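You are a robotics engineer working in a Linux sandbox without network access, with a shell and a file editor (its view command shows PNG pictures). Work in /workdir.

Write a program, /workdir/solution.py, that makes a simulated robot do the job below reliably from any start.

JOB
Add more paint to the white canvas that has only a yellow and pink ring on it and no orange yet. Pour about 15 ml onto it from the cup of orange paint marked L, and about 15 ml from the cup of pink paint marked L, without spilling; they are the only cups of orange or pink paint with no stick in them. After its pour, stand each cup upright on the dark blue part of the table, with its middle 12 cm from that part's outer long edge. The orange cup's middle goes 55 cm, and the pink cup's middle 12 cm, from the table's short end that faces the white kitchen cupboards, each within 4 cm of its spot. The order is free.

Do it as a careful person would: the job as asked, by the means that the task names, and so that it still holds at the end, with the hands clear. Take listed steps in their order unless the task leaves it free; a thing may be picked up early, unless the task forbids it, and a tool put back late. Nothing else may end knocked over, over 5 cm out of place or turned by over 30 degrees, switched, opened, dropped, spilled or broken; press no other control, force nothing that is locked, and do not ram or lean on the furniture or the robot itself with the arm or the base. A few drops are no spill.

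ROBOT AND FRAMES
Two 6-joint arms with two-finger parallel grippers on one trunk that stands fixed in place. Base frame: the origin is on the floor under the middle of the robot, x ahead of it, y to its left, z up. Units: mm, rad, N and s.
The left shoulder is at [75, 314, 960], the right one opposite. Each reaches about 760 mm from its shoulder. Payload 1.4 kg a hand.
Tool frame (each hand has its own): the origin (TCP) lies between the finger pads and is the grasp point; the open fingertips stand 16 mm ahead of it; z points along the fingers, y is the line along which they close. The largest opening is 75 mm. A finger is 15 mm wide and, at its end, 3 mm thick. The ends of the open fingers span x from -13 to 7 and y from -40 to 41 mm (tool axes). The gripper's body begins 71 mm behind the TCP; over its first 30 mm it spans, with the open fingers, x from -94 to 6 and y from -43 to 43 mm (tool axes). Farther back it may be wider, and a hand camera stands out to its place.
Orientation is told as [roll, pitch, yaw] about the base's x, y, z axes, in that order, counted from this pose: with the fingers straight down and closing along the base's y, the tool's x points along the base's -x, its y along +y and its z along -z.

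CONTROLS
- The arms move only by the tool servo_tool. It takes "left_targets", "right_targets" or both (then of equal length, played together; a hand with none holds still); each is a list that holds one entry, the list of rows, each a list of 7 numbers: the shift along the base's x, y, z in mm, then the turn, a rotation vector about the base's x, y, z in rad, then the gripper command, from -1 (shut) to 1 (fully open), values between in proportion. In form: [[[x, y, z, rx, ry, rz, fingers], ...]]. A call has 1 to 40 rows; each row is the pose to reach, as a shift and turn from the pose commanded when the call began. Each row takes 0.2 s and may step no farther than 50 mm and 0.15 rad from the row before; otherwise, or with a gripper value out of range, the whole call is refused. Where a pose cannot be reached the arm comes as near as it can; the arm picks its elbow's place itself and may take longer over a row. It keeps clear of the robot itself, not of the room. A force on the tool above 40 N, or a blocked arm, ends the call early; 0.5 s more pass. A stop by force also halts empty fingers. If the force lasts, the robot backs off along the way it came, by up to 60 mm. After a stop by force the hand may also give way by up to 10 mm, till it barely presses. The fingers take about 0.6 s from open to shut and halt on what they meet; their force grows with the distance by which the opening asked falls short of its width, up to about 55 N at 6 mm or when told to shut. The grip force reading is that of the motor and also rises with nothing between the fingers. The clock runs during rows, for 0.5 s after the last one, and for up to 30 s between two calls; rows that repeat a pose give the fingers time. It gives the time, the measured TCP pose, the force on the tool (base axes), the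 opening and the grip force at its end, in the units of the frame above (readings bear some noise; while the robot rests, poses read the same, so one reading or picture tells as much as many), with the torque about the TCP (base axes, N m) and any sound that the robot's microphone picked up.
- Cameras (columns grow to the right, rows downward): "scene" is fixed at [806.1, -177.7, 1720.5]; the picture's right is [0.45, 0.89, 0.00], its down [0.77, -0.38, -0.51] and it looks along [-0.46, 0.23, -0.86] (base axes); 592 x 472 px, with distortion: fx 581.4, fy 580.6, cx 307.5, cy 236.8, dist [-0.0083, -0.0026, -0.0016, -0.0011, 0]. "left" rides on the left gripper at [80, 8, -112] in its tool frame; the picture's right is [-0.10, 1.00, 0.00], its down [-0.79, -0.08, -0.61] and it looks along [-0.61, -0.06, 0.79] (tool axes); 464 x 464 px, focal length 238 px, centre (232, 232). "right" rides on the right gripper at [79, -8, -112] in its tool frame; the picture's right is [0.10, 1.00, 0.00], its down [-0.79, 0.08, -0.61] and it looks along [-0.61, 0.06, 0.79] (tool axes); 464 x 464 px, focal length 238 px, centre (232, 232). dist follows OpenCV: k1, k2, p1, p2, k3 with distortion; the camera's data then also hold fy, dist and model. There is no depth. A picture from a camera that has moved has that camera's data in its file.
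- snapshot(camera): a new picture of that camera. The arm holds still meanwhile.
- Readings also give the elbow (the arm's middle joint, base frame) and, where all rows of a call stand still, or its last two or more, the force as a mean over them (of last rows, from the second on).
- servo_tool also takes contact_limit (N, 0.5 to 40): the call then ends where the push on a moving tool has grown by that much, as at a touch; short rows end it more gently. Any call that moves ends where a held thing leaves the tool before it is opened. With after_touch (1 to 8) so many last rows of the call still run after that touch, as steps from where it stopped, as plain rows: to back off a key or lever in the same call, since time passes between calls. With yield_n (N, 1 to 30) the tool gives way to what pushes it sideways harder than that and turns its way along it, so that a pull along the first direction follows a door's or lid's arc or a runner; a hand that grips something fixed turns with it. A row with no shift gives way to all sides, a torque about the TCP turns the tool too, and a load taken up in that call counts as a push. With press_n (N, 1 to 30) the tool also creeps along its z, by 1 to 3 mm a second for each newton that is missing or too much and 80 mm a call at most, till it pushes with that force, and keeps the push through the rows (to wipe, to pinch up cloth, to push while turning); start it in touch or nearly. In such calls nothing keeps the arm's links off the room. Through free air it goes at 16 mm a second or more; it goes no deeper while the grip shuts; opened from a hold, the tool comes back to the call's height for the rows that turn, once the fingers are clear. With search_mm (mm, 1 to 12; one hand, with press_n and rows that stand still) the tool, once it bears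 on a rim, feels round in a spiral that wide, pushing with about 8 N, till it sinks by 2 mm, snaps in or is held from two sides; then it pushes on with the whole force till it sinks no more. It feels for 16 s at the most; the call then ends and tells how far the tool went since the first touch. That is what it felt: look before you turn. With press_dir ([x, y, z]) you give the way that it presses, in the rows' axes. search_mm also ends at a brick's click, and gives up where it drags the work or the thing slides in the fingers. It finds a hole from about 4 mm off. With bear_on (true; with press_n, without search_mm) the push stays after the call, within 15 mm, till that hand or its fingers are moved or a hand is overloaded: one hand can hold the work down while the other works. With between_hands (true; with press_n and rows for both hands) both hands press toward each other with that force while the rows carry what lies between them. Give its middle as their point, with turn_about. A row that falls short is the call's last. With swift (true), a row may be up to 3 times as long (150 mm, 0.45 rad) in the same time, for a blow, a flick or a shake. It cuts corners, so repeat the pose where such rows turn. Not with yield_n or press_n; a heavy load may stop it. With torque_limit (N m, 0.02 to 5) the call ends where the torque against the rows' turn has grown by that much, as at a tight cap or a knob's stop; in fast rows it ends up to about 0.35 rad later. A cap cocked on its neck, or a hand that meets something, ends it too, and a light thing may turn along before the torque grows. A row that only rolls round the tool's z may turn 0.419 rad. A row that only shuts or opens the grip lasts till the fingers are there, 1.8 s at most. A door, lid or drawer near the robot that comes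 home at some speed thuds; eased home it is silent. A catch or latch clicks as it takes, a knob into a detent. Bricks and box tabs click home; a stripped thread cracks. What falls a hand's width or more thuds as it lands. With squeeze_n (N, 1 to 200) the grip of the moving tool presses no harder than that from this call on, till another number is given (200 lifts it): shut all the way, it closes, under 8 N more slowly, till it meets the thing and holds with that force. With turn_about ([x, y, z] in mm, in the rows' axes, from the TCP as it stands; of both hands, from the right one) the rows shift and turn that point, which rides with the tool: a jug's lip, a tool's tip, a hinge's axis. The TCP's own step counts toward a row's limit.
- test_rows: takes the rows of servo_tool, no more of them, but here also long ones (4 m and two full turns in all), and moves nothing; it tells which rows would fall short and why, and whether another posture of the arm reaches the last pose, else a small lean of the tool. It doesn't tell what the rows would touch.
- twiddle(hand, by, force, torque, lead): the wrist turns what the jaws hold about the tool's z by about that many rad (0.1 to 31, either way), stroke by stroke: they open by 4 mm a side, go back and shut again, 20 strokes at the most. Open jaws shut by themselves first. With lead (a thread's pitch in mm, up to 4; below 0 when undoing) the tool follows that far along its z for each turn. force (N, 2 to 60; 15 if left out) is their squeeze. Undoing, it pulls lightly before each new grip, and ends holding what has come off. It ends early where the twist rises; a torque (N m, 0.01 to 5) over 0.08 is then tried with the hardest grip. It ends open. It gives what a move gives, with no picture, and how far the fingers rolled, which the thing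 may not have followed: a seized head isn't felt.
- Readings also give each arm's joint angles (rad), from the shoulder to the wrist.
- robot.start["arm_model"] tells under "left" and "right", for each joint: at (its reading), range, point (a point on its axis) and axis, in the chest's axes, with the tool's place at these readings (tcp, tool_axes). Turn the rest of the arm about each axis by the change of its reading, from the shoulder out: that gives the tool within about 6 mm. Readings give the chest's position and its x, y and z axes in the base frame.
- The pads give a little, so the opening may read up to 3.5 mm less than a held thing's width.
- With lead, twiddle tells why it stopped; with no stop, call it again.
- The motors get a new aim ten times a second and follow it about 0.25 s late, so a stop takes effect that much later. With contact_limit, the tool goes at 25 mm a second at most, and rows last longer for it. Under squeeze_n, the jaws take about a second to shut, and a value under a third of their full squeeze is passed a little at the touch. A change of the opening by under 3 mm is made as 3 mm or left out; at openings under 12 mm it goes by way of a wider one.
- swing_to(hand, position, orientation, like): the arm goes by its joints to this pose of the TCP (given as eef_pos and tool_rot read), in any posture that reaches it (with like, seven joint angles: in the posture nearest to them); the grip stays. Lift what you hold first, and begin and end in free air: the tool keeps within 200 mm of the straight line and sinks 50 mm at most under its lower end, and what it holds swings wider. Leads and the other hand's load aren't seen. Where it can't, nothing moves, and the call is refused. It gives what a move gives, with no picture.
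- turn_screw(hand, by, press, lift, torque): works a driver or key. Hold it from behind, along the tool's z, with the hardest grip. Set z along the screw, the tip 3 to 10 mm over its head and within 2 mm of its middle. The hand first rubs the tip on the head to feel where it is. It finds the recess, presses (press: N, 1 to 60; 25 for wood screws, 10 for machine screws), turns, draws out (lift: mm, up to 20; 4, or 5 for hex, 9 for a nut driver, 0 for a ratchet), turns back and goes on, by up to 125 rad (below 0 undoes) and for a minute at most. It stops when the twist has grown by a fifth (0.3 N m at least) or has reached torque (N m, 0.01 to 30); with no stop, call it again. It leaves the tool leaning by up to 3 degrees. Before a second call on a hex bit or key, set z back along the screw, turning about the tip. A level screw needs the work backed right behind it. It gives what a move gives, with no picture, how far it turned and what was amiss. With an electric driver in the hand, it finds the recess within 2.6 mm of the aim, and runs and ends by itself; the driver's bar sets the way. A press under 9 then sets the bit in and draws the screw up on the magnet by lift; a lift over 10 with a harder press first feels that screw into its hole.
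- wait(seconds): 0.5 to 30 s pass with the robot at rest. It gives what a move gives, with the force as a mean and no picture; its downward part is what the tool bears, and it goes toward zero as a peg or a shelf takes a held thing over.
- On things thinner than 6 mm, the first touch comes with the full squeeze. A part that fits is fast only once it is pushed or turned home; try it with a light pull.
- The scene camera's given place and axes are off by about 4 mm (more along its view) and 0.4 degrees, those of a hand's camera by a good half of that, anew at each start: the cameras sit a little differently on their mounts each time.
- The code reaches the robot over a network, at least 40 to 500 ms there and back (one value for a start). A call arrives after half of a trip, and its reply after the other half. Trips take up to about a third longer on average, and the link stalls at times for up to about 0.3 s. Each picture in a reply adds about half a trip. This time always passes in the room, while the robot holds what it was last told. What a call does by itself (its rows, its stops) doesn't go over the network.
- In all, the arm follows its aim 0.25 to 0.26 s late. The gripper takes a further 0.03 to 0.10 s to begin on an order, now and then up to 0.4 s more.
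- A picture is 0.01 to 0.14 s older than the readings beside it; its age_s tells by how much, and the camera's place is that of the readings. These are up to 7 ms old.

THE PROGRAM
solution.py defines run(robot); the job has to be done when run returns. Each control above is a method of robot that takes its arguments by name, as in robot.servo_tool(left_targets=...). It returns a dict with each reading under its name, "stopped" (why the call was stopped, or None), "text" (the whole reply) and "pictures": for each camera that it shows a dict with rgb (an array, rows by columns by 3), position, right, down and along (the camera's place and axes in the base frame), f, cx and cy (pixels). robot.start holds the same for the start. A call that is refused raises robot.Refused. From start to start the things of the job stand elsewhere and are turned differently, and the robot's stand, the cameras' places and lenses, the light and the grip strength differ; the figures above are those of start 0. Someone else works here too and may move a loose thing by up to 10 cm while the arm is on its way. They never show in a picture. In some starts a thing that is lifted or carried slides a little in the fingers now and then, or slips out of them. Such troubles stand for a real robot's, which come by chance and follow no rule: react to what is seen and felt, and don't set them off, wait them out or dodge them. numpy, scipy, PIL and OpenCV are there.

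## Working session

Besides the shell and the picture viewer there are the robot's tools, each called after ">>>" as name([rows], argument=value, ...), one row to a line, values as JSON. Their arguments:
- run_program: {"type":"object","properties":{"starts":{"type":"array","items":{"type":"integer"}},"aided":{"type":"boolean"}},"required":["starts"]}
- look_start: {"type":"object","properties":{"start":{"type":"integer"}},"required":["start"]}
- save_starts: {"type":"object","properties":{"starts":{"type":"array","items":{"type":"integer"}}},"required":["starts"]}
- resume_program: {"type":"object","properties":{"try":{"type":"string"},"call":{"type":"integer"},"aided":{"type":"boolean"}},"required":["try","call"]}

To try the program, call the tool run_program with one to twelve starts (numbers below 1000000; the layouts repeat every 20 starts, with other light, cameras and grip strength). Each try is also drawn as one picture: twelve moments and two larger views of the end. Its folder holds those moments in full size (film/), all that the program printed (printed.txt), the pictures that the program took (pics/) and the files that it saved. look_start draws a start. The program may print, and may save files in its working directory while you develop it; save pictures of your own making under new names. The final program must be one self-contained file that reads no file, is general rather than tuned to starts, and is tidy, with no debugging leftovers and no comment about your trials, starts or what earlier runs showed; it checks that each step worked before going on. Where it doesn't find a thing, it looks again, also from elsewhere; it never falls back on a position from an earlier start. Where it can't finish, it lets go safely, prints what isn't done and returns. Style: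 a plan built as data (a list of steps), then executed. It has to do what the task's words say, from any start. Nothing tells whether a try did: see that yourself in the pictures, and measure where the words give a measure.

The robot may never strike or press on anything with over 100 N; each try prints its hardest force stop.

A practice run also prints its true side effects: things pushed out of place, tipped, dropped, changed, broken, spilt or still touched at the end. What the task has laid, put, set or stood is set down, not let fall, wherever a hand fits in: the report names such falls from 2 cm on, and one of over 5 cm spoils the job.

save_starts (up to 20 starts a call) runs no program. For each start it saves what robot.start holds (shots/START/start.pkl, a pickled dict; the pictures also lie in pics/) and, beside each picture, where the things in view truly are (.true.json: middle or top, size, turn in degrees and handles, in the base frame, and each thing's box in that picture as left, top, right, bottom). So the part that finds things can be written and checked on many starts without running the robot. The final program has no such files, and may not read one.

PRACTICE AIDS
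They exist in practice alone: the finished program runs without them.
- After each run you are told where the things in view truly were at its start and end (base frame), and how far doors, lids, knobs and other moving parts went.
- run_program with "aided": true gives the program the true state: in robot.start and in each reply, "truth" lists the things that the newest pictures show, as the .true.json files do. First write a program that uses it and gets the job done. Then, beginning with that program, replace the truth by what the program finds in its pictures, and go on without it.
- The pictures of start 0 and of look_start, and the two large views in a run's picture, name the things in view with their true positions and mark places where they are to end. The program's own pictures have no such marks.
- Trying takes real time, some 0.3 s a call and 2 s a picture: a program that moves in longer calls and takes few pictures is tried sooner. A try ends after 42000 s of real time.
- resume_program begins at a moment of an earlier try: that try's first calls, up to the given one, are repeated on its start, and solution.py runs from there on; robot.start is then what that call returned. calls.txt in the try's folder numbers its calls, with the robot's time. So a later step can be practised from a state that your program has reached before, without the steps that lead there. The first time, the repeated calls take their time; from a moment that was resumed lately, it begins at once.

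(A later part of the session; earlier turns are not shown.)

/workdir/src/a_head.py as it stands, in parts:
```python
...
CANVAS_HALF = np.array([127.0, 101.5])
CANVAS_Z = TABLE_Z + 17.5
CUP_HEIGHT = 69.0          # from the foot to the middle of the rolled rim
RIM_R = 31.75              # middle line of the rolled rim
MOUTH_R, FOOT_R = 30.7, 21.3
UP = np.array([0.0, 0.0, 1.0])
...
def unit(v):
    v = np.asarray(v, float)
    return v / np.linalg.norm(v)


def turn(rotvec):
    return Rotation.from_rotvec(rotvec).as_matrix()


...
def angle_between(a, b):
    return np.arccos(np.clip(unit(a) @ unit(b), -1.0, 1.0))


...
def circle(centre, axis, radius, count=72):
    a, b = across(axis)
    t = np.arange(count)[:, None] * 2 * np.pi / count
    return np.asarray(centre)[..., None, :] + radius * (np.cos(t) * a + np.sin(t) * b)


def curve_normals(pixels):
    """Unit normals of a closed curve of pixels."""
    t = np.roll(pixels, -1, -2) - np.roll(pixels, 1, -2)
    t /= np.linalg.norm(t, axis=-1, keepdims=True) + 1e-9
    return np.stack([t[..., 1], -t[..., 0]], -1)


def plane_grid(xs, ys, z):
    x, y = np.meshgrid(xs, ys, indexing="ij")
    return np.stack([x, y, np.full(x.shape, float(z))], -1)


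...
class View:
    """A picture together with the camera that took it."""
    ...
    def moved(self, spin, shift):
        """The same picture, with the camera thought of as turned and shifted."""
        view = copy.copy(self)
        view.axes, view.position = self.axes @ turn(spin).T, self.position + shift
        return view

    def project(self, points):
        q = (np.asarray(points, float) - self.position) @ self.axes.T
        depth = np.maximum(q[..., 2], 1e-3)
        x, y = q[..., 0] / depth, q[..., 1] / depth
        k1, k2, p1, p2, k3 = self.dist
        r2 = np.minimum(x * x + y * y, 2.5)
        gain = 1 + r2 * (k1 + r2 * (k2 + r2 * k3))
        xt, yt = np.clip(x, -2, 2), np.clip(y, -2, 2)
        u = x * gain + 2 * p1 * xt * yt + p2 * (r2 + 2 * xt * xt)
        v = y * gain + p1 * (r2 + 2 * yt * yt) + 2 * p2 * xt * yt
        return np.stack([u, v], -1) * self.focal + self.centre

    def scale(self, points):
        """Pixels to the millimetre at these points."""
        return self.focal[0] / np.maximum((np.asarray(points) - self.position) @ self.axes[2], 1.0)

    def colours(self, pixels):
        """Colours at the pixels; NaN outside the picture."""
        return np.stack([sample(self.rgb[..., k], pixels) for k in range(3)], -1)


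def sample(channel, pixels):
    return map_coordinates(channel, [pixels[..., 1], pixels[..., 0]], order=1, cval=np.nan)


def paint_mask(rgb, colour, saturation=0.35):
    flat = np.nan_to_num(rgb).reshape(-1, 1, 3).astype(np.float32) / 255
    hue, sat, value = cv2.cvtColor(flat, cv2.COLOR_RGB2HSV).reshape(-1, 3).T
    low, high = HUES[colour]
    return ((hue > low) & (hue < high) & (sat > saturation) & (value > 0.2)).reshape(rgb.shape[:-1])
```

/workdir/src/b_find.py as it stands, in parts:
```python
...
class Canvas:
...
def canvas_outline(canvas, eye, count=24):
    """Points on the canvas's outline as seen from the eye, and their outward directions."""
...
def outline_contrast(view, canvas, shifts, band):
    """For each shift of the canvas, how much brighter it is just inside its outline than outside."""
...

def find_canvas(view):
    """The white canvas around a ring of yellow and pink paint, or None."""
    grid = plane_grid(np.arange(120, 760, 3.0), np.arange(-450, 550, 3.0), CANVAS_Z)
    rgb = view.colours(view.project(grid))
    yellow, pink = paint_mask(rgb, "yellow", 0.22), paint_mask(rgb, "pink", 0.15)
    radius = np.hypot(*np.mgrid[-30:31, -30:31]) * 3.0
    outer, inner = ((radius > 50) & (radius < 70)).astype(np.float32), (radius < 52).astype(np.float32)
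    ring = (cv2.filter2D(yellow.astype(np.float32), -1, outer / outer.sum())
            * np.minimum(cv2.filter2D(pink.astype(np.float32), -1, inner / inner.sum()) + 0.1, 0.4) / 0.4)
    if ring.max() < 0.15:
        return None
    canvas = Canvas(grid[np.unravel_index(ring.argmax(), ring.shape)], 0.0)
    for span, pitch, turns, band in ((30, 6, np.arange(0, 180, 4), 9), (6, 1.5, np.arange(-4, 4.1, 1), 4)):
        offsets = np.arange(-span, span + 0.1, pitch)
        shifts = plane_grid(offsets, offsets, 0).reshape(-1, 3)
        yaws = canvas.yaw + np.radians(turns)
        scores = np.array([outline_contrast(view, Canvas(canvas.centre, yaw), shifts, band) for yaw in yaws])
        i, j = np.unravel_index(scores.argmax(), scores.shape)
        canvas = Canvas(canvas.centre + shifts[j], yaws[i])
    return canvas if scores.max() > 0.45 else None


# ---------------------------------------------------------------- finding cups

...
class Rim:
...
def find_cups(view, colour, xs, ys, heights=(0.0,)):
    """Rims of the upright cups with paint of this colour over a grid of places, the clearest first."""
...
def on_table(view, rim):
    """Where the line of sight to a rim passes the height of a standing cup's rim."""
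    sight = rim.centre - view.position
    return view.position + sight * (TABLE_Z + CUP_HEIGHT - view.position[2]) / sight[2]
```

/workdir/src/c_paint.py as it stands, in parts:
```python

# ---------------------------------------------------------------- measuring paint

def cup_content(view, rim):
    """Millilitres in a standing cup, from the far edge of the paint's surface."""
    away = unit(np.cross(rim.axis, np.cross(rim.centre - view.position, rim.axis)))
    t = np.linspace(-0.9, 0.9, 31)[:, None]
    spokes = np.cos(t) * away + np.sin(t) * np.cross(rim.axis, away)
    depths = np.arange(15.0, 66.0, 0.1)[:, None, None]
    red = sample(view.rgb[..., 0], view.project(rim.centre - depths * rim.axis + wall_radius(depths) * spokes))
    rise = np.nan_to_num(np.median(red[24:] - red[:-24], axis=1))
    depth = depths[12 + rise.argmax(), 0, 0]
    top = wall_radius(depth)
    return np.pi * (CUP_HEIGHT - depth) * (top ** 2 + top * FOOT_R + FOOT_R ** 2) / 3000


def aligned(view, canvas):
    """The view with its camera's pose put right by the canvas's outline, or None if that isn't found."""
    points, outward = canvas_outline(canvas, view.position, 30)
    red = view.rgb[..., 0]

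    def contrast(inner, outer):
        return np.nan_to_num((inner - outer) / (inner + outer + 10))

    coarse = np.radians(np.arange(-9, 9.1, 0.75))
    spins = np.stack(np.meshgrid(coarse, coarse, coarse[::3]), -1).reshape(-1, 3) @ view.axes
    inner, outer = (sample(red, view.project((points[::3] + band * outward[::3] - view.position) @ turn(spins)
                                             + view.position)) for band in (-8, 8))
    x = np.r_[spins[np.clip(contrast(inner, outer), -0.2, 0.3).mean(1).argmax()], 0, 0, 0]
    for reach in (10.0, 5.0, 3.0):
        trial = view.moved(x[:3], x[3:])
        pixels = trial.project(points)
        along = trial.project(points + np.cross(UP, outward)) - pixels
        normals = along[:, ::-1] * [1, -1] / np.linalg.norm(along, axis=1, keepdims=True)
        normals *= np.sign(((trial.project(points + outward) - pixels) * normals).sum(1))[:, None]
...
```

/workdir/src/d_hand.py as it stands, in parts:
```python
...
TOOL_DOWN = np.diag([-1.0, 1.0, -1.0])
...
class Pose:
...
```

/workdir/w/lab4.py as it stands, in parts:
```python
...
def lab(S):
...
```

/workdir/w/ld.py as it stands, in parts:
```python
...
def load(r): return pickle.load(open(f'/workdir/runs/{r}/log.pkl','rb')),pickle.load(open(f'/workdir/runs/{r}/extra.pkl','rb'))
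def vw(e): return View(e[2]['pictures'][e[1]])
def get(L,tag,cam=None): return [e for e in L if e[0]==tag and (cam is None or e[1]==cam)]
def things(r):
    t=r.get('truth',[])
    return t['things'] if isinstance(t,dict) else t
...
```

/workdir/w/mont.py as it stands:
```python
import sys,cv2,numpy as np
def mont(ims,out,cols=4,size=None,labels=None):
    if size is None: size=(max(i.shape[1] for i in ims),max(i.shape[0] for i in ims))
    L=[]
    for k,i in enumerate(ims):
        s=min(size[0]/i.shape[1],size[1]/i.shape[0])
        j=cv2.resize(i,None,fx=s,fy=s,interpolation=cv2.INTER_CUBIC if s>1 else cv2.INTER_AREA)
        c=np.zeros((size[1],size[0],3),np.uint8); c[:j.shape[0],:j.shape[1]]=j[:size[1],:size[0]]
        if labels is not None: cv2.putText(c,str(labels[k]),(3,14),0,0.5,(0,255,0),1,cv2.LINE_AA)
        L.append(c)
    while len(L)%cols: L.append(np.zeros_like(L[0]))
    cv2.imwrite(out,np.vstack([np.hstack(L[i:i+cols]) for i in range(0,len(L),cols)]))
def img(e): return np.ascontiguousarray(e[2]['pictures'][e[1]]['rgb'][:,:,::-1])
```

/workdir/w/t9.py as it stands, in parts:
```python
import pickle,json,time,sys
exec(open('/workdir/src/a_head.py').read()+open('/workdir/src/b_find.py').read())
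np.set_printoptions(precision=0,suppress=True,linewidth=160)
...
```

View /workdir/w/d.png

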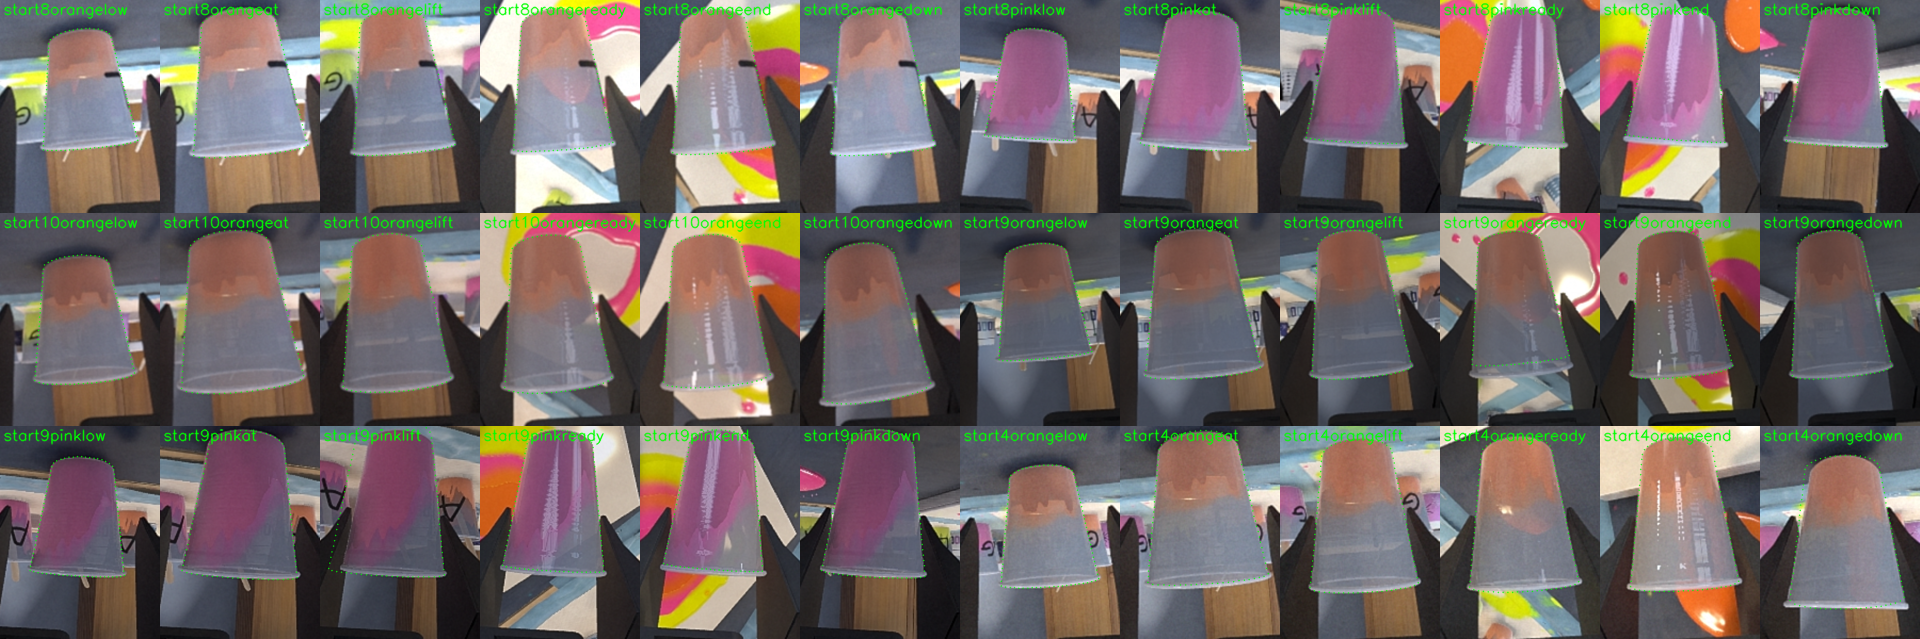

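```bash
cd /workdir/w; cat > t26.py <<'E'
from ld import *
ims=[];lab=[]
for s in range(0,20):
    d=pickle.load(open(f'/workdir/shots/{s}/start.pkl','rb')); V=View(d['pictures']['scene'])
    for col in ('orange','pink'):
        for r in find_cups(V,col,np.arange(200,900,2.),np.arange(-480,600,2.)):
            p=on_table(V,r); u=V.project(p)
            ims.append(cv2.getRectSubPix(V.rgb[...,::-1].astype(np.uint8).copy(),(80,80),(float(u[0]),float(u[1])))); lab.append(f'{s} {p[0]:.0f},{p[1]:.0f}')
print(len(ims)); mont(ims[:72],'d.png',12,(160,160),lab)
d=json.load(open(glob.glob('/workdir/shots/3/pics/*scene*.true.json')[0])); d=d['things'] if isinstance(d,dict) else d
print([t for t in d if 'stick' in t['name']][:3]); print(set(t['name'] for t in d))
E
python t26.py
```

```text
74
[{'name': 'pink-tipped cup-a stirring stick', 'centre': [786.0, -275.0, 854.0], 'size': [112.0, 9.0, 2.0], 'yaw': -168.0, 'tilt': 122, 'foot_top_z': [806.0, 902.0], 'box': [23, 204, 60, 217]}, {'name': 'yellow-tipped cup-a stirring stick', 'centre': [785.0, -198.0, 856.0], 'size': [112.0, 9.0, 2.0], 'yaw': -114.0, 'tilt': 119, 'foot_top_z': [806.0, 905.0], 'box': [48, 237, 66, 243]}, {'name': 'orange-tipped cup-a stirring stick', 'centre': [775.0, -111.0, 856.0], 'size': [112.0, 9.0, 2.0], 'yaw': -108.0, 'tilt': 119, 'foot_top_z': [806.0, 905.0], 'box': [70, 271, 90, 276]}]
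{'yellow-tipped cup-a stirring stick', 'pink-tipped cup-a stirring stick', 'orange-tipped cup-a stirring stick', 'paint cup', 'ring patterned canvas'}
```

View /workdir/w/d.png

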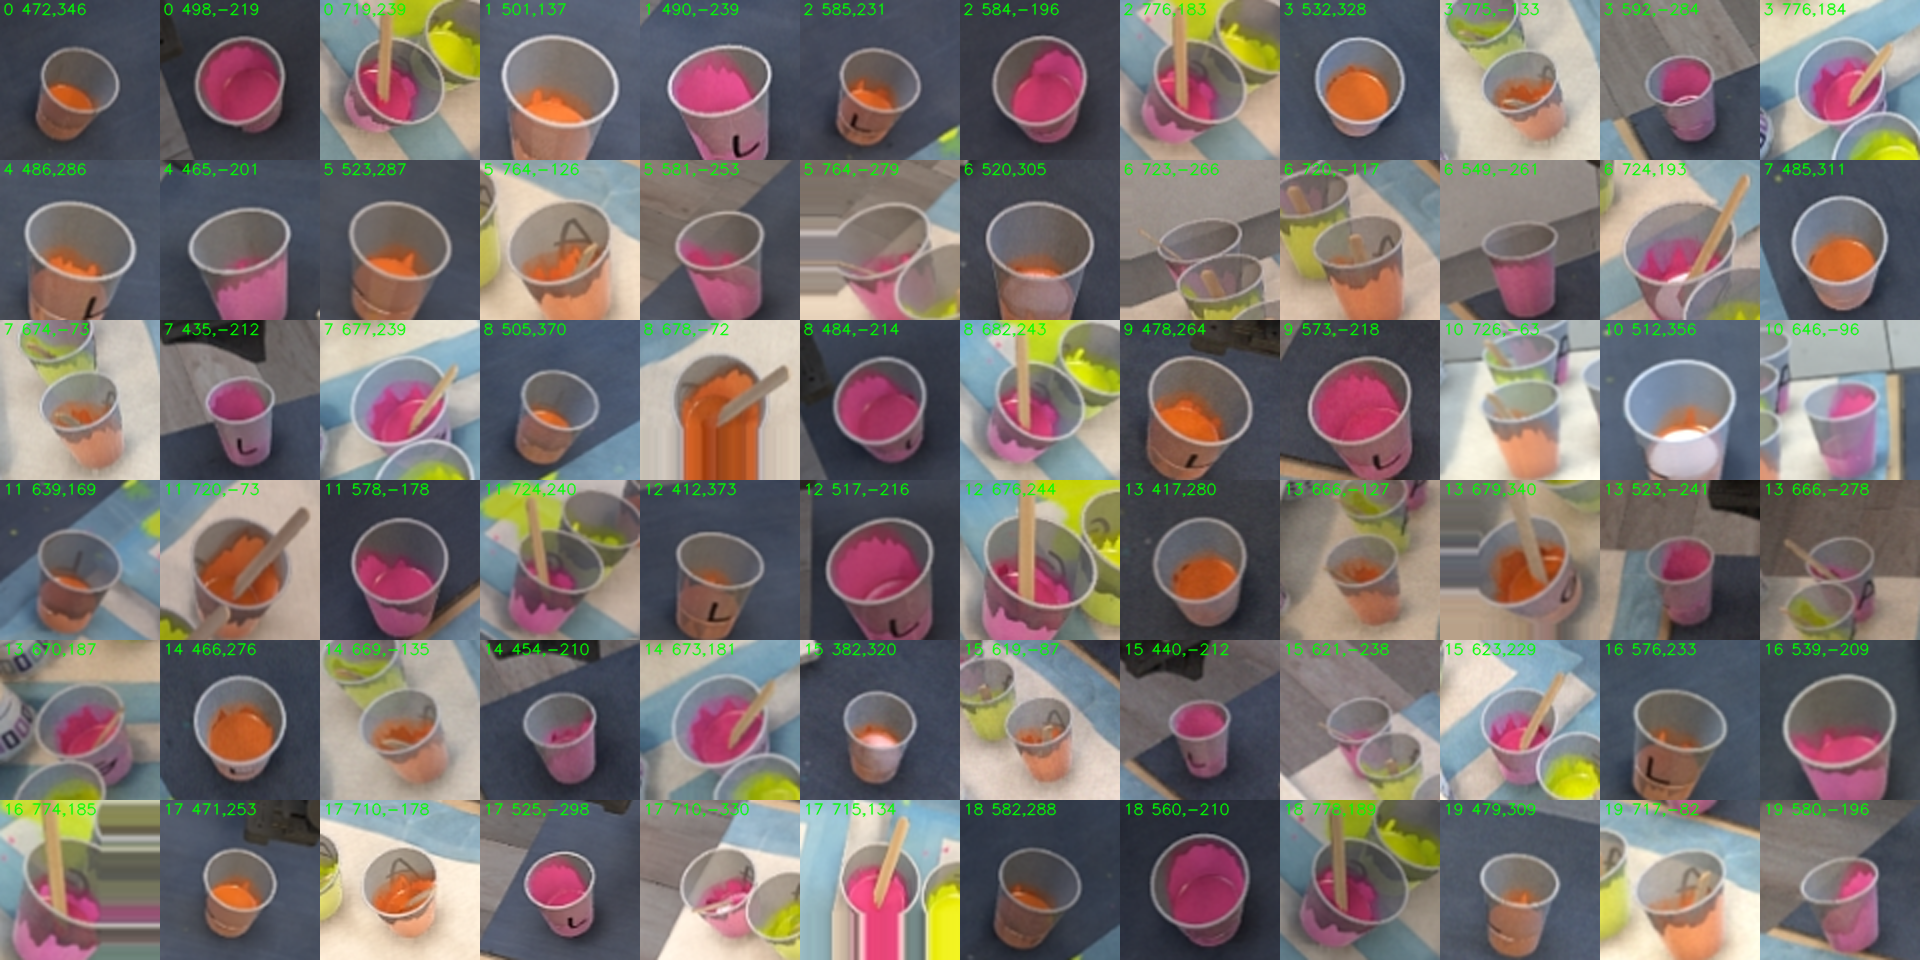

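```bash
cd /workdir/w; cat > t27.py <<'E'
from ld import *
def wood_mask(rgb):
    flat = np.nan_to_num(rgb).reshape(-1, 1, 3).astype(np.float32) / 255
    hue, sat, value = cv2.cvtColor(flat, cv2.COLOR_RGB2HSV).reshape(-1, 3).T
    return ((hue > 23) & (hue < 48) & (sat > 0.22) & (sat<0.62)& (value > 0.25)).reshape(rgb.shape[:-1])
def stick_share(view, rim):
    """The largest share of a leaning stick's length that looks like wood while its flanks don't."""
    tops, feet = circle(rim.centre, rim.axis, MOUTH_R-1), circle(rim.centre - 66 * rim.axis, rim.axis, -(FOOT_R - 3))
    best=0
    for k in range(-6,7,3):
        f=np.roll(feet,k,0)
        sticks = f[:, None] + np.linspace(0.55, 1.3, 20)[:, None] * (tops - f)[:, None]
        flank = np.cross(tops - f, tops - view.position)
        flank *= 10 / np.linalg.norm(flank, axis=1, keepdims=True)
        wood = [wood_mask(view.colours(view.project(sticks + side * flank[:, None]))) for side in (0, -1, 1)]
        best=max(best,(wood[0] & ~wood[1] & ~wood[2]).mean(1).max())
    return best
ims=[];lab=[];T=[];S=[]
for r in sorted(glob.glob('/workdir/runs/0*_start*')):
    r=r.split('/')[-1]
    if r<'008' : continue
    try: L,(X,M)=load(r)
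    except Exception: continue
    for e in L:
        if e[0].split()[-1] not in ('look','side','look1'): continue
        W=vw(e); own=e[0].split()[0]
        if own+' rim' not in X: continue
        for col in ('orange','pink'):
            c=X[own+' rim'][0]
            for rim in find_cups(W,col,c[0]+np.arange(-60,300,3.),c[1]+np.arange(-250,250,3.),(-10,0,10)):
                tg=col==own and np.linalg.norm(rim.centre-c)<30; s=stick_share(W,rim); (T if tg else S).append(round(s,2))
                if not tg or s>0.3:
                    u=W.project(rim.centre); n=int(130*W.scale(rim.centre)); ims.append(cv2.getRectSubPix(img(e),(n,n),(float(u[0]),float(u[1])))); lab.append(f'{"T" if tg else "S"} {s:.2f}')
print(sorted(map(float,T))[-12:],len(T)); print(sorted(map(float,S))); mont(ims[:48],'d.png',12,(150,150),lab)
E
python t27.py
```

```text
[0.3, 0.35, 0.35, 0.4, 0.4, 0.45, 0.5, 0.6, 0.7, 0.7, 0.8, 0.85] 45
[0.0, 0.0, 0.0, 0.0, 0.0, 0.0, 0.0, 0.0, 0.0, 0.0, 0.0, 0.0, 0.0, 0.0, 0.0, 0.0, 0.0, 0.0, 0.0, 0.0, 0.0, 0.05, 0.05, 0.05, 0.05, 0.05, 0.05, 0.1, 0.1, 0.1, 0.1, 0.1, 0.1, 0.1, 0.15, 0.15, 0.15, 0.15, 0.15, 0.15, 0.15, 0.15, 0.15, 0.15, 0.15, 0.15, 0.2, 0.2, 0.2, 0.2, 0.2, 0.2, 0.2, 0.2, 0.2, 0.2, 0.2, 0.2, 0.2, 0.2, 0.2, 0.2, 0.25, 0.25, 0.25, 0.25, 0.25, 0.25, 0.25, 0.25, 0.25, 0.25, 0.25, 0.3, 0.3, 0.3, 0.3, 0.3, 0.35, 0.35, 0.35, 0.35, 0.35, 0.35, 0.35, 0.35, 0.4, 0.4, 0.45, 0.45, 0.5, 0.5, 0.5, 0.5, 0.55, 0.55, 0.6, 0.6, 0.6, 0.6, 0.6, 0.65, 0.65, 0.65, 0.7, 0.7, 0.7, 0.7, 0.75, 0.75, 0.75, 0.75, 0.75, 0.75, 0.8, 0.8, 0.8, 0.8, 0.8, 0.8, 0.9]
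```

View /workdir/w/d.png

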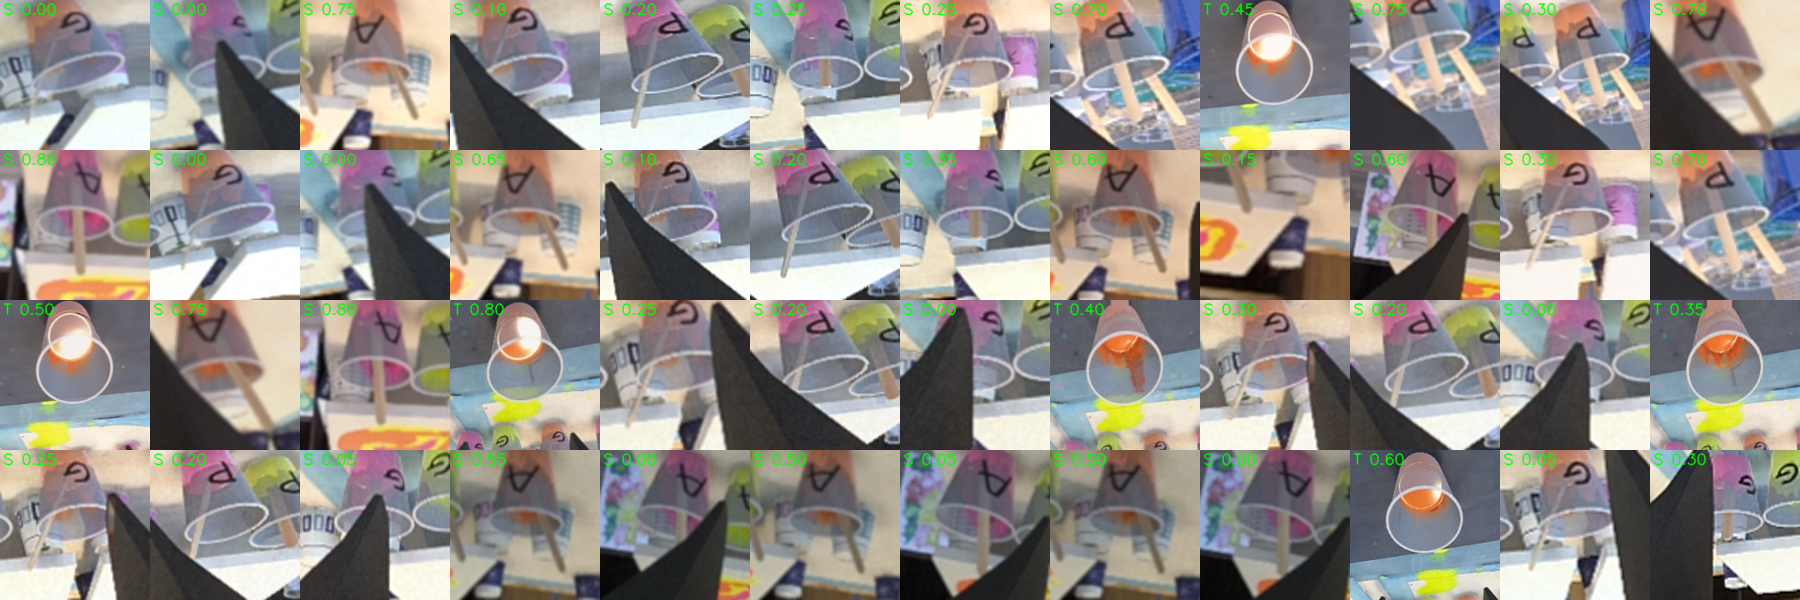

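```bash
cd /workdir/w; python - <<'E'
s=open('t27.py').read()
a=s.index('def wood_mask'); b=s.index('ims=[]')
s=s[:a]+'''def stick_share(view, rim):
    tops = circle(rim.centre, rim.axis, MOUTH_R - 1, 144)
    feet = circle(rim.centre - 66 * rim.axis, rim.axis, 4 - FOOT_R, 144)
    best = 0.0
    for skew in range(-18, 19, 6):
        lengths = tops - np.roll(feet, skew, 0)
        sticks = tops[:, None] + np.linspace(-0.4, 0.3, 24)[:, None] * lengths[:, None]
        flanks = np.cross(lengths, tops - view.position)
        flanks /= np.linalg.norm(flanks, axis=1, keepdims=True)
        middle, left, right = (view.colours(view.project(sticks + side * flanks[:, None])) for side in (0, -8, 8))
        line = np.sqrt(np.maximum(((middle - left) * (middle - right)).sum(-1), 0)) / (middle.sum(-1) + 60)
        line = np.nan_to_num(line) * (middle[..., 0] > middle[..., 2])*(middle[..., 1] > 0.68*middle[..., 0])
        long = np.linalg.norm(view.project(sticks[:, 0]) - view.project(sticks[:, -1]), axis=1) > 25 * view.scale(rim.centre)
        best = max(best, (np.quantile(line, 0.3, axis=1) * long).max())
    return best*10
'''+s[b:]
s=s.replace("if not tg or s>0.3","if (not tg and s>0.3) or (tg and s>0.1)").replace("print(sorted(map(float,S)))","print(np.percentile(S,[10,25,50,75,90])*100)")
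open('t27.py','w').write(s)
E
python t27.py
```

```text
[0.0, 0.0, 0.0, 0.0, 0.0, 0.0, 0.0, 0.07000000029802322, 0.09000000357627869, 0.14000000059604645, 0.25999999046325684, 0.3499999940395355] 45
[  0.   0.  41.  77. 104.]
```

```bash
cd /workdir; cp -r src w/src_old; python - <<'E'
import re
s=open('src/b_find.py').read()
a=s.index('def find_canvas'); b=s.index('# ---------------------------------------------------------------- finding cups')
s=s[:a]+'''def find_canvas(view, near=None):
    """The white canvas around a ring of yellow and pink paint: the one near a place, else the one with no orange."""
    if near is None:
        grid = plane_grid(np.arange(120, 760, 3.0), np.arange(-450, 550, 3.0), CANVAS_Z)
    else:
        grid = plane_grid(near[0] + np.arange(-210, 211, 3.0), near[1] + np.arange(-210, 211, 3.0), CANVAS_Z)
    rgb = view.colours(view.project(grid))
    radius = np.hypot(*np.mgrid[-30:31, -30:31]) * 3.0

    def share(colour, saturation, zone):
        return cv2.filter2D(paint_mask(rgb, colour, saturation).astype(np.float32), -1, zone / zone.sum())

    ring = share("yellow", 0.22, (radius > 50) & (radius < 70))
    ring *= np.minimum(share("pink", 0.15, radius < 52) + 0.1, 0.4) / 0.4
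    if near is None:
        ring *= share("orange", 0.55, radius < 70) < 0.1
    if ring.max() < 0.12:
        return None
    canvas = Canvas(grid[np.unravel_index(ring.argmax(), ring.shape)], 0.0)
    for span, pitch, turns, band in ((36, 6, np.arange(0, 180, 4), 9), (6, 1.5, np.arange(-4, 4.1, 1), 4)):
        offsets = np.arange(-span, span + 0.1, pitch)
        shifts = plane_grid(offsets, offsets, 0).reshape(-1, 3)
        yaws = canvas.yaw + np.radians(turns)
        scores = np.array([outline_contrast(view, Canvas(canvas.centre, yaw), shifts, band) for yaw in yaws])
        i, j = np.unravel_index(scores.argmax(), scores.shape)
        canvas = Canvas(canvas.centre + shifts[j], yaws[i])
    return canvas if scores.max() > (0.45 if near is None else 0.2) else None


def aligned(view, canvas):
    """The view with its camera's pose put right by the canvas's outline, or None if that isn't found."""
    points, outward = canvas_outline(canvas, view.position, 30)
    x = np.zeros(6)
    for reach in (14.0, 8.0, 5.0, 3.0):
        trial = view.moved(x[:3], x[3:])
        pixels = trial.project(points)
        along = trial.project(points + np.cross(UP, outward)) - pixels
        normals = along[:, ::-1] * [1, -1] / np.linalg.norm(along, axis=1, keepdims=True)
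        normals *= np.sign(((trial.project(points + outward) - pixels) * normals).sum(1))[:, None]
        offsets = np.arange(-reach - 1.5, reach + 1.6, 0.25)
        profile = np.nan_to_num(sample(view.rgb[..., 0], pixels[:, None] + offsets[:, None] * normals[:, None]), nan=-1)
        inner, outer = profile[:, :-12], profile[:, 12:]
        drop = (inner - outer) * (outer >= 0) * (inner > 1.35 * outer + 2)
        seen = drop.max(1) > 15
        found = pixels + offsets[6 + drop.argmax(1), None] * normals

        def misfit(x):
            return np.r_[((view.moved(x[:3], x[3:]).project(points) - found) * normals).sum(1)[seen],
                         x[:3] / 0.05, x[3:] / 10]

        fit = least_squares(misfit, x, loss="cauchy", f_scale=reach / 3, x_scale=[0.01] * 3 + [3] * 3)
        x = fit.x
    seen[seen] = np.abs(fit.fun[:-6]) < 1.5
    sides = np.sort(seen.reshape(4, -1).sum(1))
    return view.moved(x[:3], x[3:]) if sides.sum() >= 40 and sides[1] >= 5 else None


'''+s[b:]
s+='''

def stick_sign(view, rim):
    """How clearly a line of pale wood runs where a stick that leans in this cup would."""
    tops = circle(rim.centre, rim.axis, MOUTH_R - 1, 144)
    feet = circle(rim.centre - (CUP_HEIGHT - 3) * rim.axis, rim.axis, 4 - FOOT_R, 144)
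    best = 0.0
    for skew in range(-18, 19, 6):
        lengths = tops - np.roll(feet, skew, 0)
        sticks = tops[:, None] + np.linspace(-0.4, 0.3, 24)[:, None] * lengths[:, None]
        flanks = np.cross(lengths, tops - view.position)
        flanks /= np.linalg.norm(flanks, axis=1, keepdims=True)
        middle, left, right = (view.colours(view.project(sticks + side * flanks[:, None])) for side in (0, -8, 8))
        line = np.sqrt(np.maximum(((middle - left) * (middle - right)).sum(-1), 0)) / (middle.sum(-1) + 60)
        woody = (middle[..., 0] > middle[..., 2]) & (middle[..., 1] > 0.68 * middle[..., 0])
        extent = np.linalg.norm(view.project(sticks[:, 0]) - view.project(sticks[:, -1]), axis=1)
        signs = np.quantile(np.nan_to_num(line) * woody, 0.3, axis=1) * (extent > 25 * view.scale(rim.centre))
        best = max(best, signs.max())
    return best


def cup_outline(view, rim, count=90):
    """Points spread evenly round the cup's outline as the camera sees it."""
    ends = np.concatenate([circle(rim.centre + rim.axis, rim.axis, RIM_R),
                           circle(rim.centre - CUP_HEIGHT * rim.axis, rim.axis, FOOT_R)])
    hull = cv2.convexHull(view.project(ends).astype(np.float32), returnPoints=False)[:, 0]
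    corners = ends[np.r_[hull, hull[0]]]
    way = np.r_[0, np.cumsum(np.linalg.norm(np.diff(view.project(corners), axis=0), axis=1))]
    return np.stack([np.interp(np.arange(count) * way[-1] / count, way, corners[:, k]) for k in range(3)], -1)


def fit_outline(view, rim, width=1.0):
    """Fits the outline of a cup that is seen from its side; a grip leaves it only this share of its width."""
    points = cup_outline(view, rim)
    normals = curve_normals(view.project(points))
    middle = rim.centre - CUP_HEIGHT / 3 * rim.axis
    side = unit(np.cross(rim.axis, middle - view.position))
    frame = np.array([side, rim.axis, np.cross(side, rim.axis)])
    local = (points - middle) @ frame.T
    best = np.array([0.0, 0.0, 0.0, 0.0, width])       # shift across, along and in depth; lean; width
    for band, spans, counts in ((2.5, (14, 18, 12, 0.08, 0), (15, 19, 5, 3, 1)),
                                (1.5, (2, 2, 6, 0.04, 0.04), (5, 5, 5, 5, 3)),
                                (1.0, (1, 1, 3, 0.02, 0.02), (5, 5, 5, 3, 3))):
        ranges = [np.linspace(-span, span, count) for span, count in zip(spans, counts)]
        trials = best + np.stack(np.meshgrid(*ranges), -1).reshape(-1, 5)
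        shapes = local * (trials[:, None, 4:] * [1, 0, 0] + [0, 1, 1])
        pixels = view.project(middle + (shapes @ turn(-trials[:, 3:4] * UP) + trials[:, None, :3]) @ frame)
        inner, outer = view.colours(pixels - band * normals), view.colours(pixels + band * normals)
        edge = np.nan_to_num(np.abs(inner - outer).sum(-1) / ((inner + outer).sum(-1) + 60))
        scores = np.tanh(edge / 0.1).mean(1)
        best = trials[scores.argmax()]
    axis = turn(best[3] * frame[2]) @ rim.axis
    return Rim(middle + best[:3] @ frame + CUP_HEIGHT / 3 * axis, axis, scores.max())
'''
open('src/b_find.py','w').write(s)
open('src/c_paint.py','w').write('''

# ---------------------------------------------------------------- measuring paint

class Gauge:
    """Watches a pool of fresh paint grow at the canvas's middle, from a camera that holds still."""
    PITCH = 0.5

    def __init__(self, view, canvas, colour):
        self.colour = colour
        away = unit((canvas.centre - view.position) * [1, 1, 0])
        # The pool's far part may lie behind the cup or in glare, so its width is taken from the near part.
        grid = plane_grid(np.arange(-50, 14, self.PITCH), np.arange(-60, 60, self.PITCH), 3.0)
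        self.pixels = view.project(canvas.centre + grid @ np.array([away, np.cross(UP, away), UP]))
        margin = canvas.points(plane_grid(np.linspace(-1, 1, 21), (-0.9, 0.9), 0)[..., :2] * (CANVAS_HALF - 8))
        white = np.nanmedian(view.colours(view.project(margin)).reshape(-1, 3), 0)
        self.cast = white / white.mean()
        self.old = cv2.dilate(self.painted(view), np.ones((9, 5), np.uint8))

    def painted(self, view):
        red, green, blue = np.moveaxis(np.nan_to_num(view.colours(self.pixels)) / self.cast, -1, 0)
        vivid = (green < 0.68 * red) & (red > 50)
        return (vivid & ((blue < green) == (self.colour == "orange"))).astype(np.uint8)

    def width(self, view):
        """The width of the patch that has newly taken on the colour."""
        fresh = cv2.morphologyEx(self.painted(view) & ~self.old, cv2.MORPH_OPEN, np.ones((13, 13), np.uint8))
        count, labels, stats, _ = cv2.connectedComponentsWithStats(fresh)
        if count < 2:
            return 0.0
        rows = (labels == 1 + stats[1:, cv2.CC_STAT_AREA].argmax()).sum(1)
        return np.sort(rows)[-8:].mean() * self.PITCH
''')
E
cd w; cat > t28.py <<'E'
from ld import *
import time
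def posef(rd,side): return Pose(np.array(rd[side+'_eef_pos']),Rotation.from_euler('xyz',rd[side+'_tool_rot']).as_matrix()@TOOL_DOWN)
def near(r,p):
    c=[t for t in things(r) if t['name']=='paint cup' and 'centre' in t]
    return min(c,key=lambda t:np.linalg.norm(np.array(t['centre'])-p))
for r in ['009_start1','009_start2','009_start3','011_start8','011_start9','011_start10']:
    L,(X,M)=load(r); C0=Canvas(*X['C'])
    for col,hs,o in (('orange','left','right'),('pink','right','left')):
        if col+' hold' not in X: continue
        s=f'{r[4:]} {col}'
        for tag in ('ready','end'):
            e=get(L,col+' '+tag,hs)[0]; W=vw(e); P=posef(e[3],hs); hold=X[col+' hold']
            rim=fit_outline(W,Rim(P.position+P.rotation@hold[0],P.rotation@hold[1]),0.88); t=near(e[2],rim.centre)
            ct=[q for q in things(e[2]) if 'canvas' in q['name']][0]
            C=find_canvas(W,C0.centre); A=C and aligned(W,C)
            if not A: s+=f' | {tag} FAIL {C is None}'; continue
            T=A.axes.T@W.axes; c=A.position+T@(rim.centre-34*rim.axis-W.position)-C.centre
            s+=f" | {tag} dtilt {np.degrees(angle_between(T@rim.axis,UP))-t['tilt']:.1f} ({np.degrees(angle_between(P.rotation@hold[1],UP))-t['tilt']:.1f}) dpos {c-(np.array(t['centre'])-ct['centre']-[0,0,9])}"
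        print(s)
        O=get(L,col+' pour',o); W=vw(O[0]); C=find_canvas(W,C0.centre); A=C and aligned(W,C)
        if not A: print('  obs FAIL',C); continue
        G=Gauge(A,C,col); print('  ',[round(G.width(vw(e))) for e in O][-14:])
E
python t28.py
```

```text
start1 orange | ready dtilt 1.5 (1.5) dpos [ 7.   0.2 -3.3] | end FAIL False
   [0, 0, 52, 63, 67, 66, 81, 84, 85, 85, 85, 85, 85, 85]
start1 pink | ready dtilt 3.0 (2.5) dpos [ 5.4 -1.2 -4.9] | end dtilt 2.9 (2.3) dpos [ 2.3  2.5 -1.2]
   [0, 0, 0, 0, 0, 0, 0, 0, 0, 0, 0, 17, 20, 20]
start2 orange | ready dtilt 0.6 (3.0) dpos [ 1.2  0.9 -0.5] | end FAIL False
   [0, 0, 0, 38, 57, 70, 76, 77, 77, 83, 84, 85, 84, 84]
start2 pink | ready dtilt 7.0 (2.4) dpos [-14.8 -19.9   2. ] | end dtilt 1.4 (3.4) dpos [ 0.  -0.7  0.8]
   [0, 0, 0, 0, 0, 33, 54, 55, 55, 55, 55, 55]
start3 orange | ready dtilt -0.1 (4.2) dpos [0.9 2.3 3.1] | end FAIL False
   [0, 0, 0, 37, 56, 62, 69, 68, 72, 74, 76, 76, 76, 83]
start3 pink | ready dtilt -0.4 (-2.3) dpos [ 2.2 -1.5 -0. ] | end dtilt -9.3 (-1.2) dpos [-15.9  19.4   8.8]
   [0, 0, 0, 0, 0, 0, 16, 20, 21, 21, 21, 21, 21, 24]
start8 orange | ready dtilt 0.2 (2.0) dpos [ 4.2 -1.1 -1.8] | end dtilt 6.9 (2.1) dpos [ 0.1 17.5  1.6]
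   [0, 0, 0, 0, 0, 0, 0, 0, 0, 0, 46, 64, 70, 74]
start8 pink | ready dtilt -3.7 (0.6) dpos [ 4.1 13.6 -8.8] | end dtilt 1.9 (2.1) dpos [ 2.1  0.2 -0.2]
   [0, 0, 0, 0, 0, 0, 0, 0, 0, 0, 38, 52, 56, 58]
start9 orange | ready dtilt 0.2 (-0.8) dpos [ 3.3 -0.2 -1.7] | end dtilt 1.0 (0.1) dpos [ 1.3 -0.2  0.1]
   [0, 0, 0, 0, 0, 0, 25, 40, 48, 56, 60, 65, 66, 69]
start9 pink | ready dtilt 1.3 (0.1) dpos [ 0.8 -1.9 -3.8] | end dtilt 1.0 (-0.1) dpos [-0.9  0.5 -4.3]
   [0, 0, 0, 22, 28, 36, 43, 46, 50, 53, 55, 56, 56, 56]
start10 orange | ready dtilt 0.0 (1.1) dpos [-51.9   0.2   2.1] | end dtilt 0.9 (0.0) dpos [-0.2  1.5 -0.5]
   [0, 0, 0, 0, 0, 0, 0, 0, 0, 0, 41, 56, 64, 70]
```

```bash
cd /workdir; python - <<'E'
s=open('src/a_head.py').read()
s=s.replace('''    def project(self, points):''','''    def without(self, *bodies):
        """The same picture, blank where these convex bodies (arrays of points) block the view."""
        blank = np.zeros(self.white.shape, np.uint8)
        for body in bodies:
            cv2.fillConvexPoly(blank, cv2.convexHull(self.project(body).round().astype(np.int32)), 1)
        view = copy.copy(self)
        view.rgb = np.where(cv2.dilate(blank, np.ones((9, 9), np.uint8))[..., None], np.float32("nan"), self.rgb)
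        return view

    def project(self, points):''')
open('src/a_head.py','w').write(s)
s=open('src/b_find.py').read()
a=s.index('    canvas = Canvas(grid[np.unravel_index(ring.argmax()'); b=s.index('def aligned')
s=s[:a]+'''    canvas, score = fit_canvas(view, Canvas(grid[np.unravel_index(ring.argmax(), ring.shape)], 0.0), 36, 90)
    return canvas if score > 0.45 else None


'''+s[b:]
s=s.replace('''def find_canvas(view, near=None):''','''def fit_canvas(view, canvas, span, degrees):
    """The best place for the canvas within so many mm and degrees, and how well its outline shows there."""
    for span, pitch, turns, band in ((span, 6, np.arange(-degrees, degrees + 1, 4), 9), (6, 1.5, np.arange(-4, 5), 4)):
        offsets = np.arange(-span, span + 0.1, pitch)
        shifts = plane_grid(offsets, offsets, 0).reshape(-1, 3)
        yaws = canvas.yaw + np.radians(turns)
        scores = np.array([outline_contrast(view, Canvas(canvas.centre, yaw), shifts, band) for yaw in yaws])
        i, j = np.unravel_index(scores.argmax(), scores.shape)
        canvas = Canvas(canvas.centre + shifts[j], yaws[i])
    return canvas, scores.max()


def find_canvas(view, near=None):''')
open('src/b_find.py','w').write(s)
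E
cd w; cat > t29.py <<'E'
from ld import *
def posef(rd,side): return Pose(np.array(rd[side+'_eef_pos']),Rotation.from_euler('xyz',rd[side+'_tool_rot']).as_matrix()@TOOL_DOWN)
def near(r,p):
    c=[t for t in things(r) if t['name']=='paint cup' and 'centre' in t]
    return min(c,key=lambda t:np.linalg.norm(np.array(t['centre'])-p))
G=np.array([[x,y*s,z] for s in (1,-1) for x,y,z in ((5,34,18),(8,62,-62),(-60,62,-62),(8,45,-110))],float)
ims=[];lab=[]
for r in ['009_start1','009_start2','009_start3','011_start8','011_start9','011_start10']:
    L,(X,M)=load(r); C0=Canvas(*X['C'])
    for col,hs,o in (('orange','left','right'),('pink','right','left')):
        if col+' hold' not in X: continue
        s=f'{r[4:]} {col}'
        for tag in ('ready','end'):
            e=get(L,col+' '+tag,hs)[0]; W=vw(e); P=posef(e[3],hs); hold=X[col+' hold']
            rim=fit_outline(W,Rim(P.position+P.rotation@hold[0],P.rotation@hold[1]),0.88); t=near(e[2],rim.centre)
            ct=[q for q in things(e[2]) if 'canvas' in q['name']][0]
            W=W.without(cup_outline(W,rim),P.position+G@P.rotation.T)
            C,sc=fit_canvas(W,C0,60,8); A=aligned(W,C)
            if tag=='ready':
                im=np.nan_to_num(W.rgb)[...,::-1].astype(np.uint8).copy()
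                for V,cl in ((W,(0,0,255)),(A,(0,255,0))):
                    if V:
                        for u in V.project(canvas_outline(C,V.position)[0]): cv2.circle(im,tuple(np.clip(u,-9,999).astype(int)),2,cl,-1)
                ims.append(im); lab.append(r[4:]+col)
            if not A: s+=f' | {tag} FAIL {sc:.2f}'; continue
            T=A.axes.T@W.axes; c=A.position+T@(rim.centre-34*rim.axis-W.position)-C.centre
            s+=f" | {tag} {sc:.2f} dtilt {np.degrees(angle_between(T@rim.axis,UP))-t['tilt']:.1f} ({np.degrees(angle_between(P.rotation@hold[1],UP))-t['tilt']:.1f}) dpos {c-(np.array(t['centre'])-ct['centre']-[0,0,9])}"
        print(s)
mont(ims,'d.png',6,(310,310),lab)
E
python t29.py
```

```text
start1 orange | ready 0.33 dtilt 0.7 (1.5) dpos [ 7.2 -2.  -4.4] | end FAIL 0.25
start1 pink | ready 0.43 dtilt 2.7 (2.5) dpos [ 5.1 -0.9 -4.9] | end FAIL 0.39
start2 orange | ready 0.38 dtilt 0.6 (3.0) dpos [-1.9  2.2  0.4] | end FAIL 0.25
start2 pink | ready FAIL 0.31 | end FAIL 0.19
start3 orange | ready FAIL 0.30 | end FAIL 0.24
start3 pink | ready 0.36 dtilt -0.4 (-2.3) dpos [ 2.1 -1.7  0.1] | end FAIL 0.30
start8 orange | ready FAIL 0.30 | end FAIL 0.25
start8 pink | ready FAIL 0.21 | end FAIL 0.29
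start9 orange | ready 0.52 dtilt 0.1 (-0.8) dpos [ 3.  -0.4 -1.7] | end FAIL 0.50
start9 pink | ready 0.52 dtilt 1.0 (0.1) dpos [ 1.2 -0.8 -4.2] | end FAIL 0.38
start10 orange | ready FAIL 0.29 | end 0.38 dtilt 1.2 (0.0) dpos [-1.1  2.5 -0.9]
```

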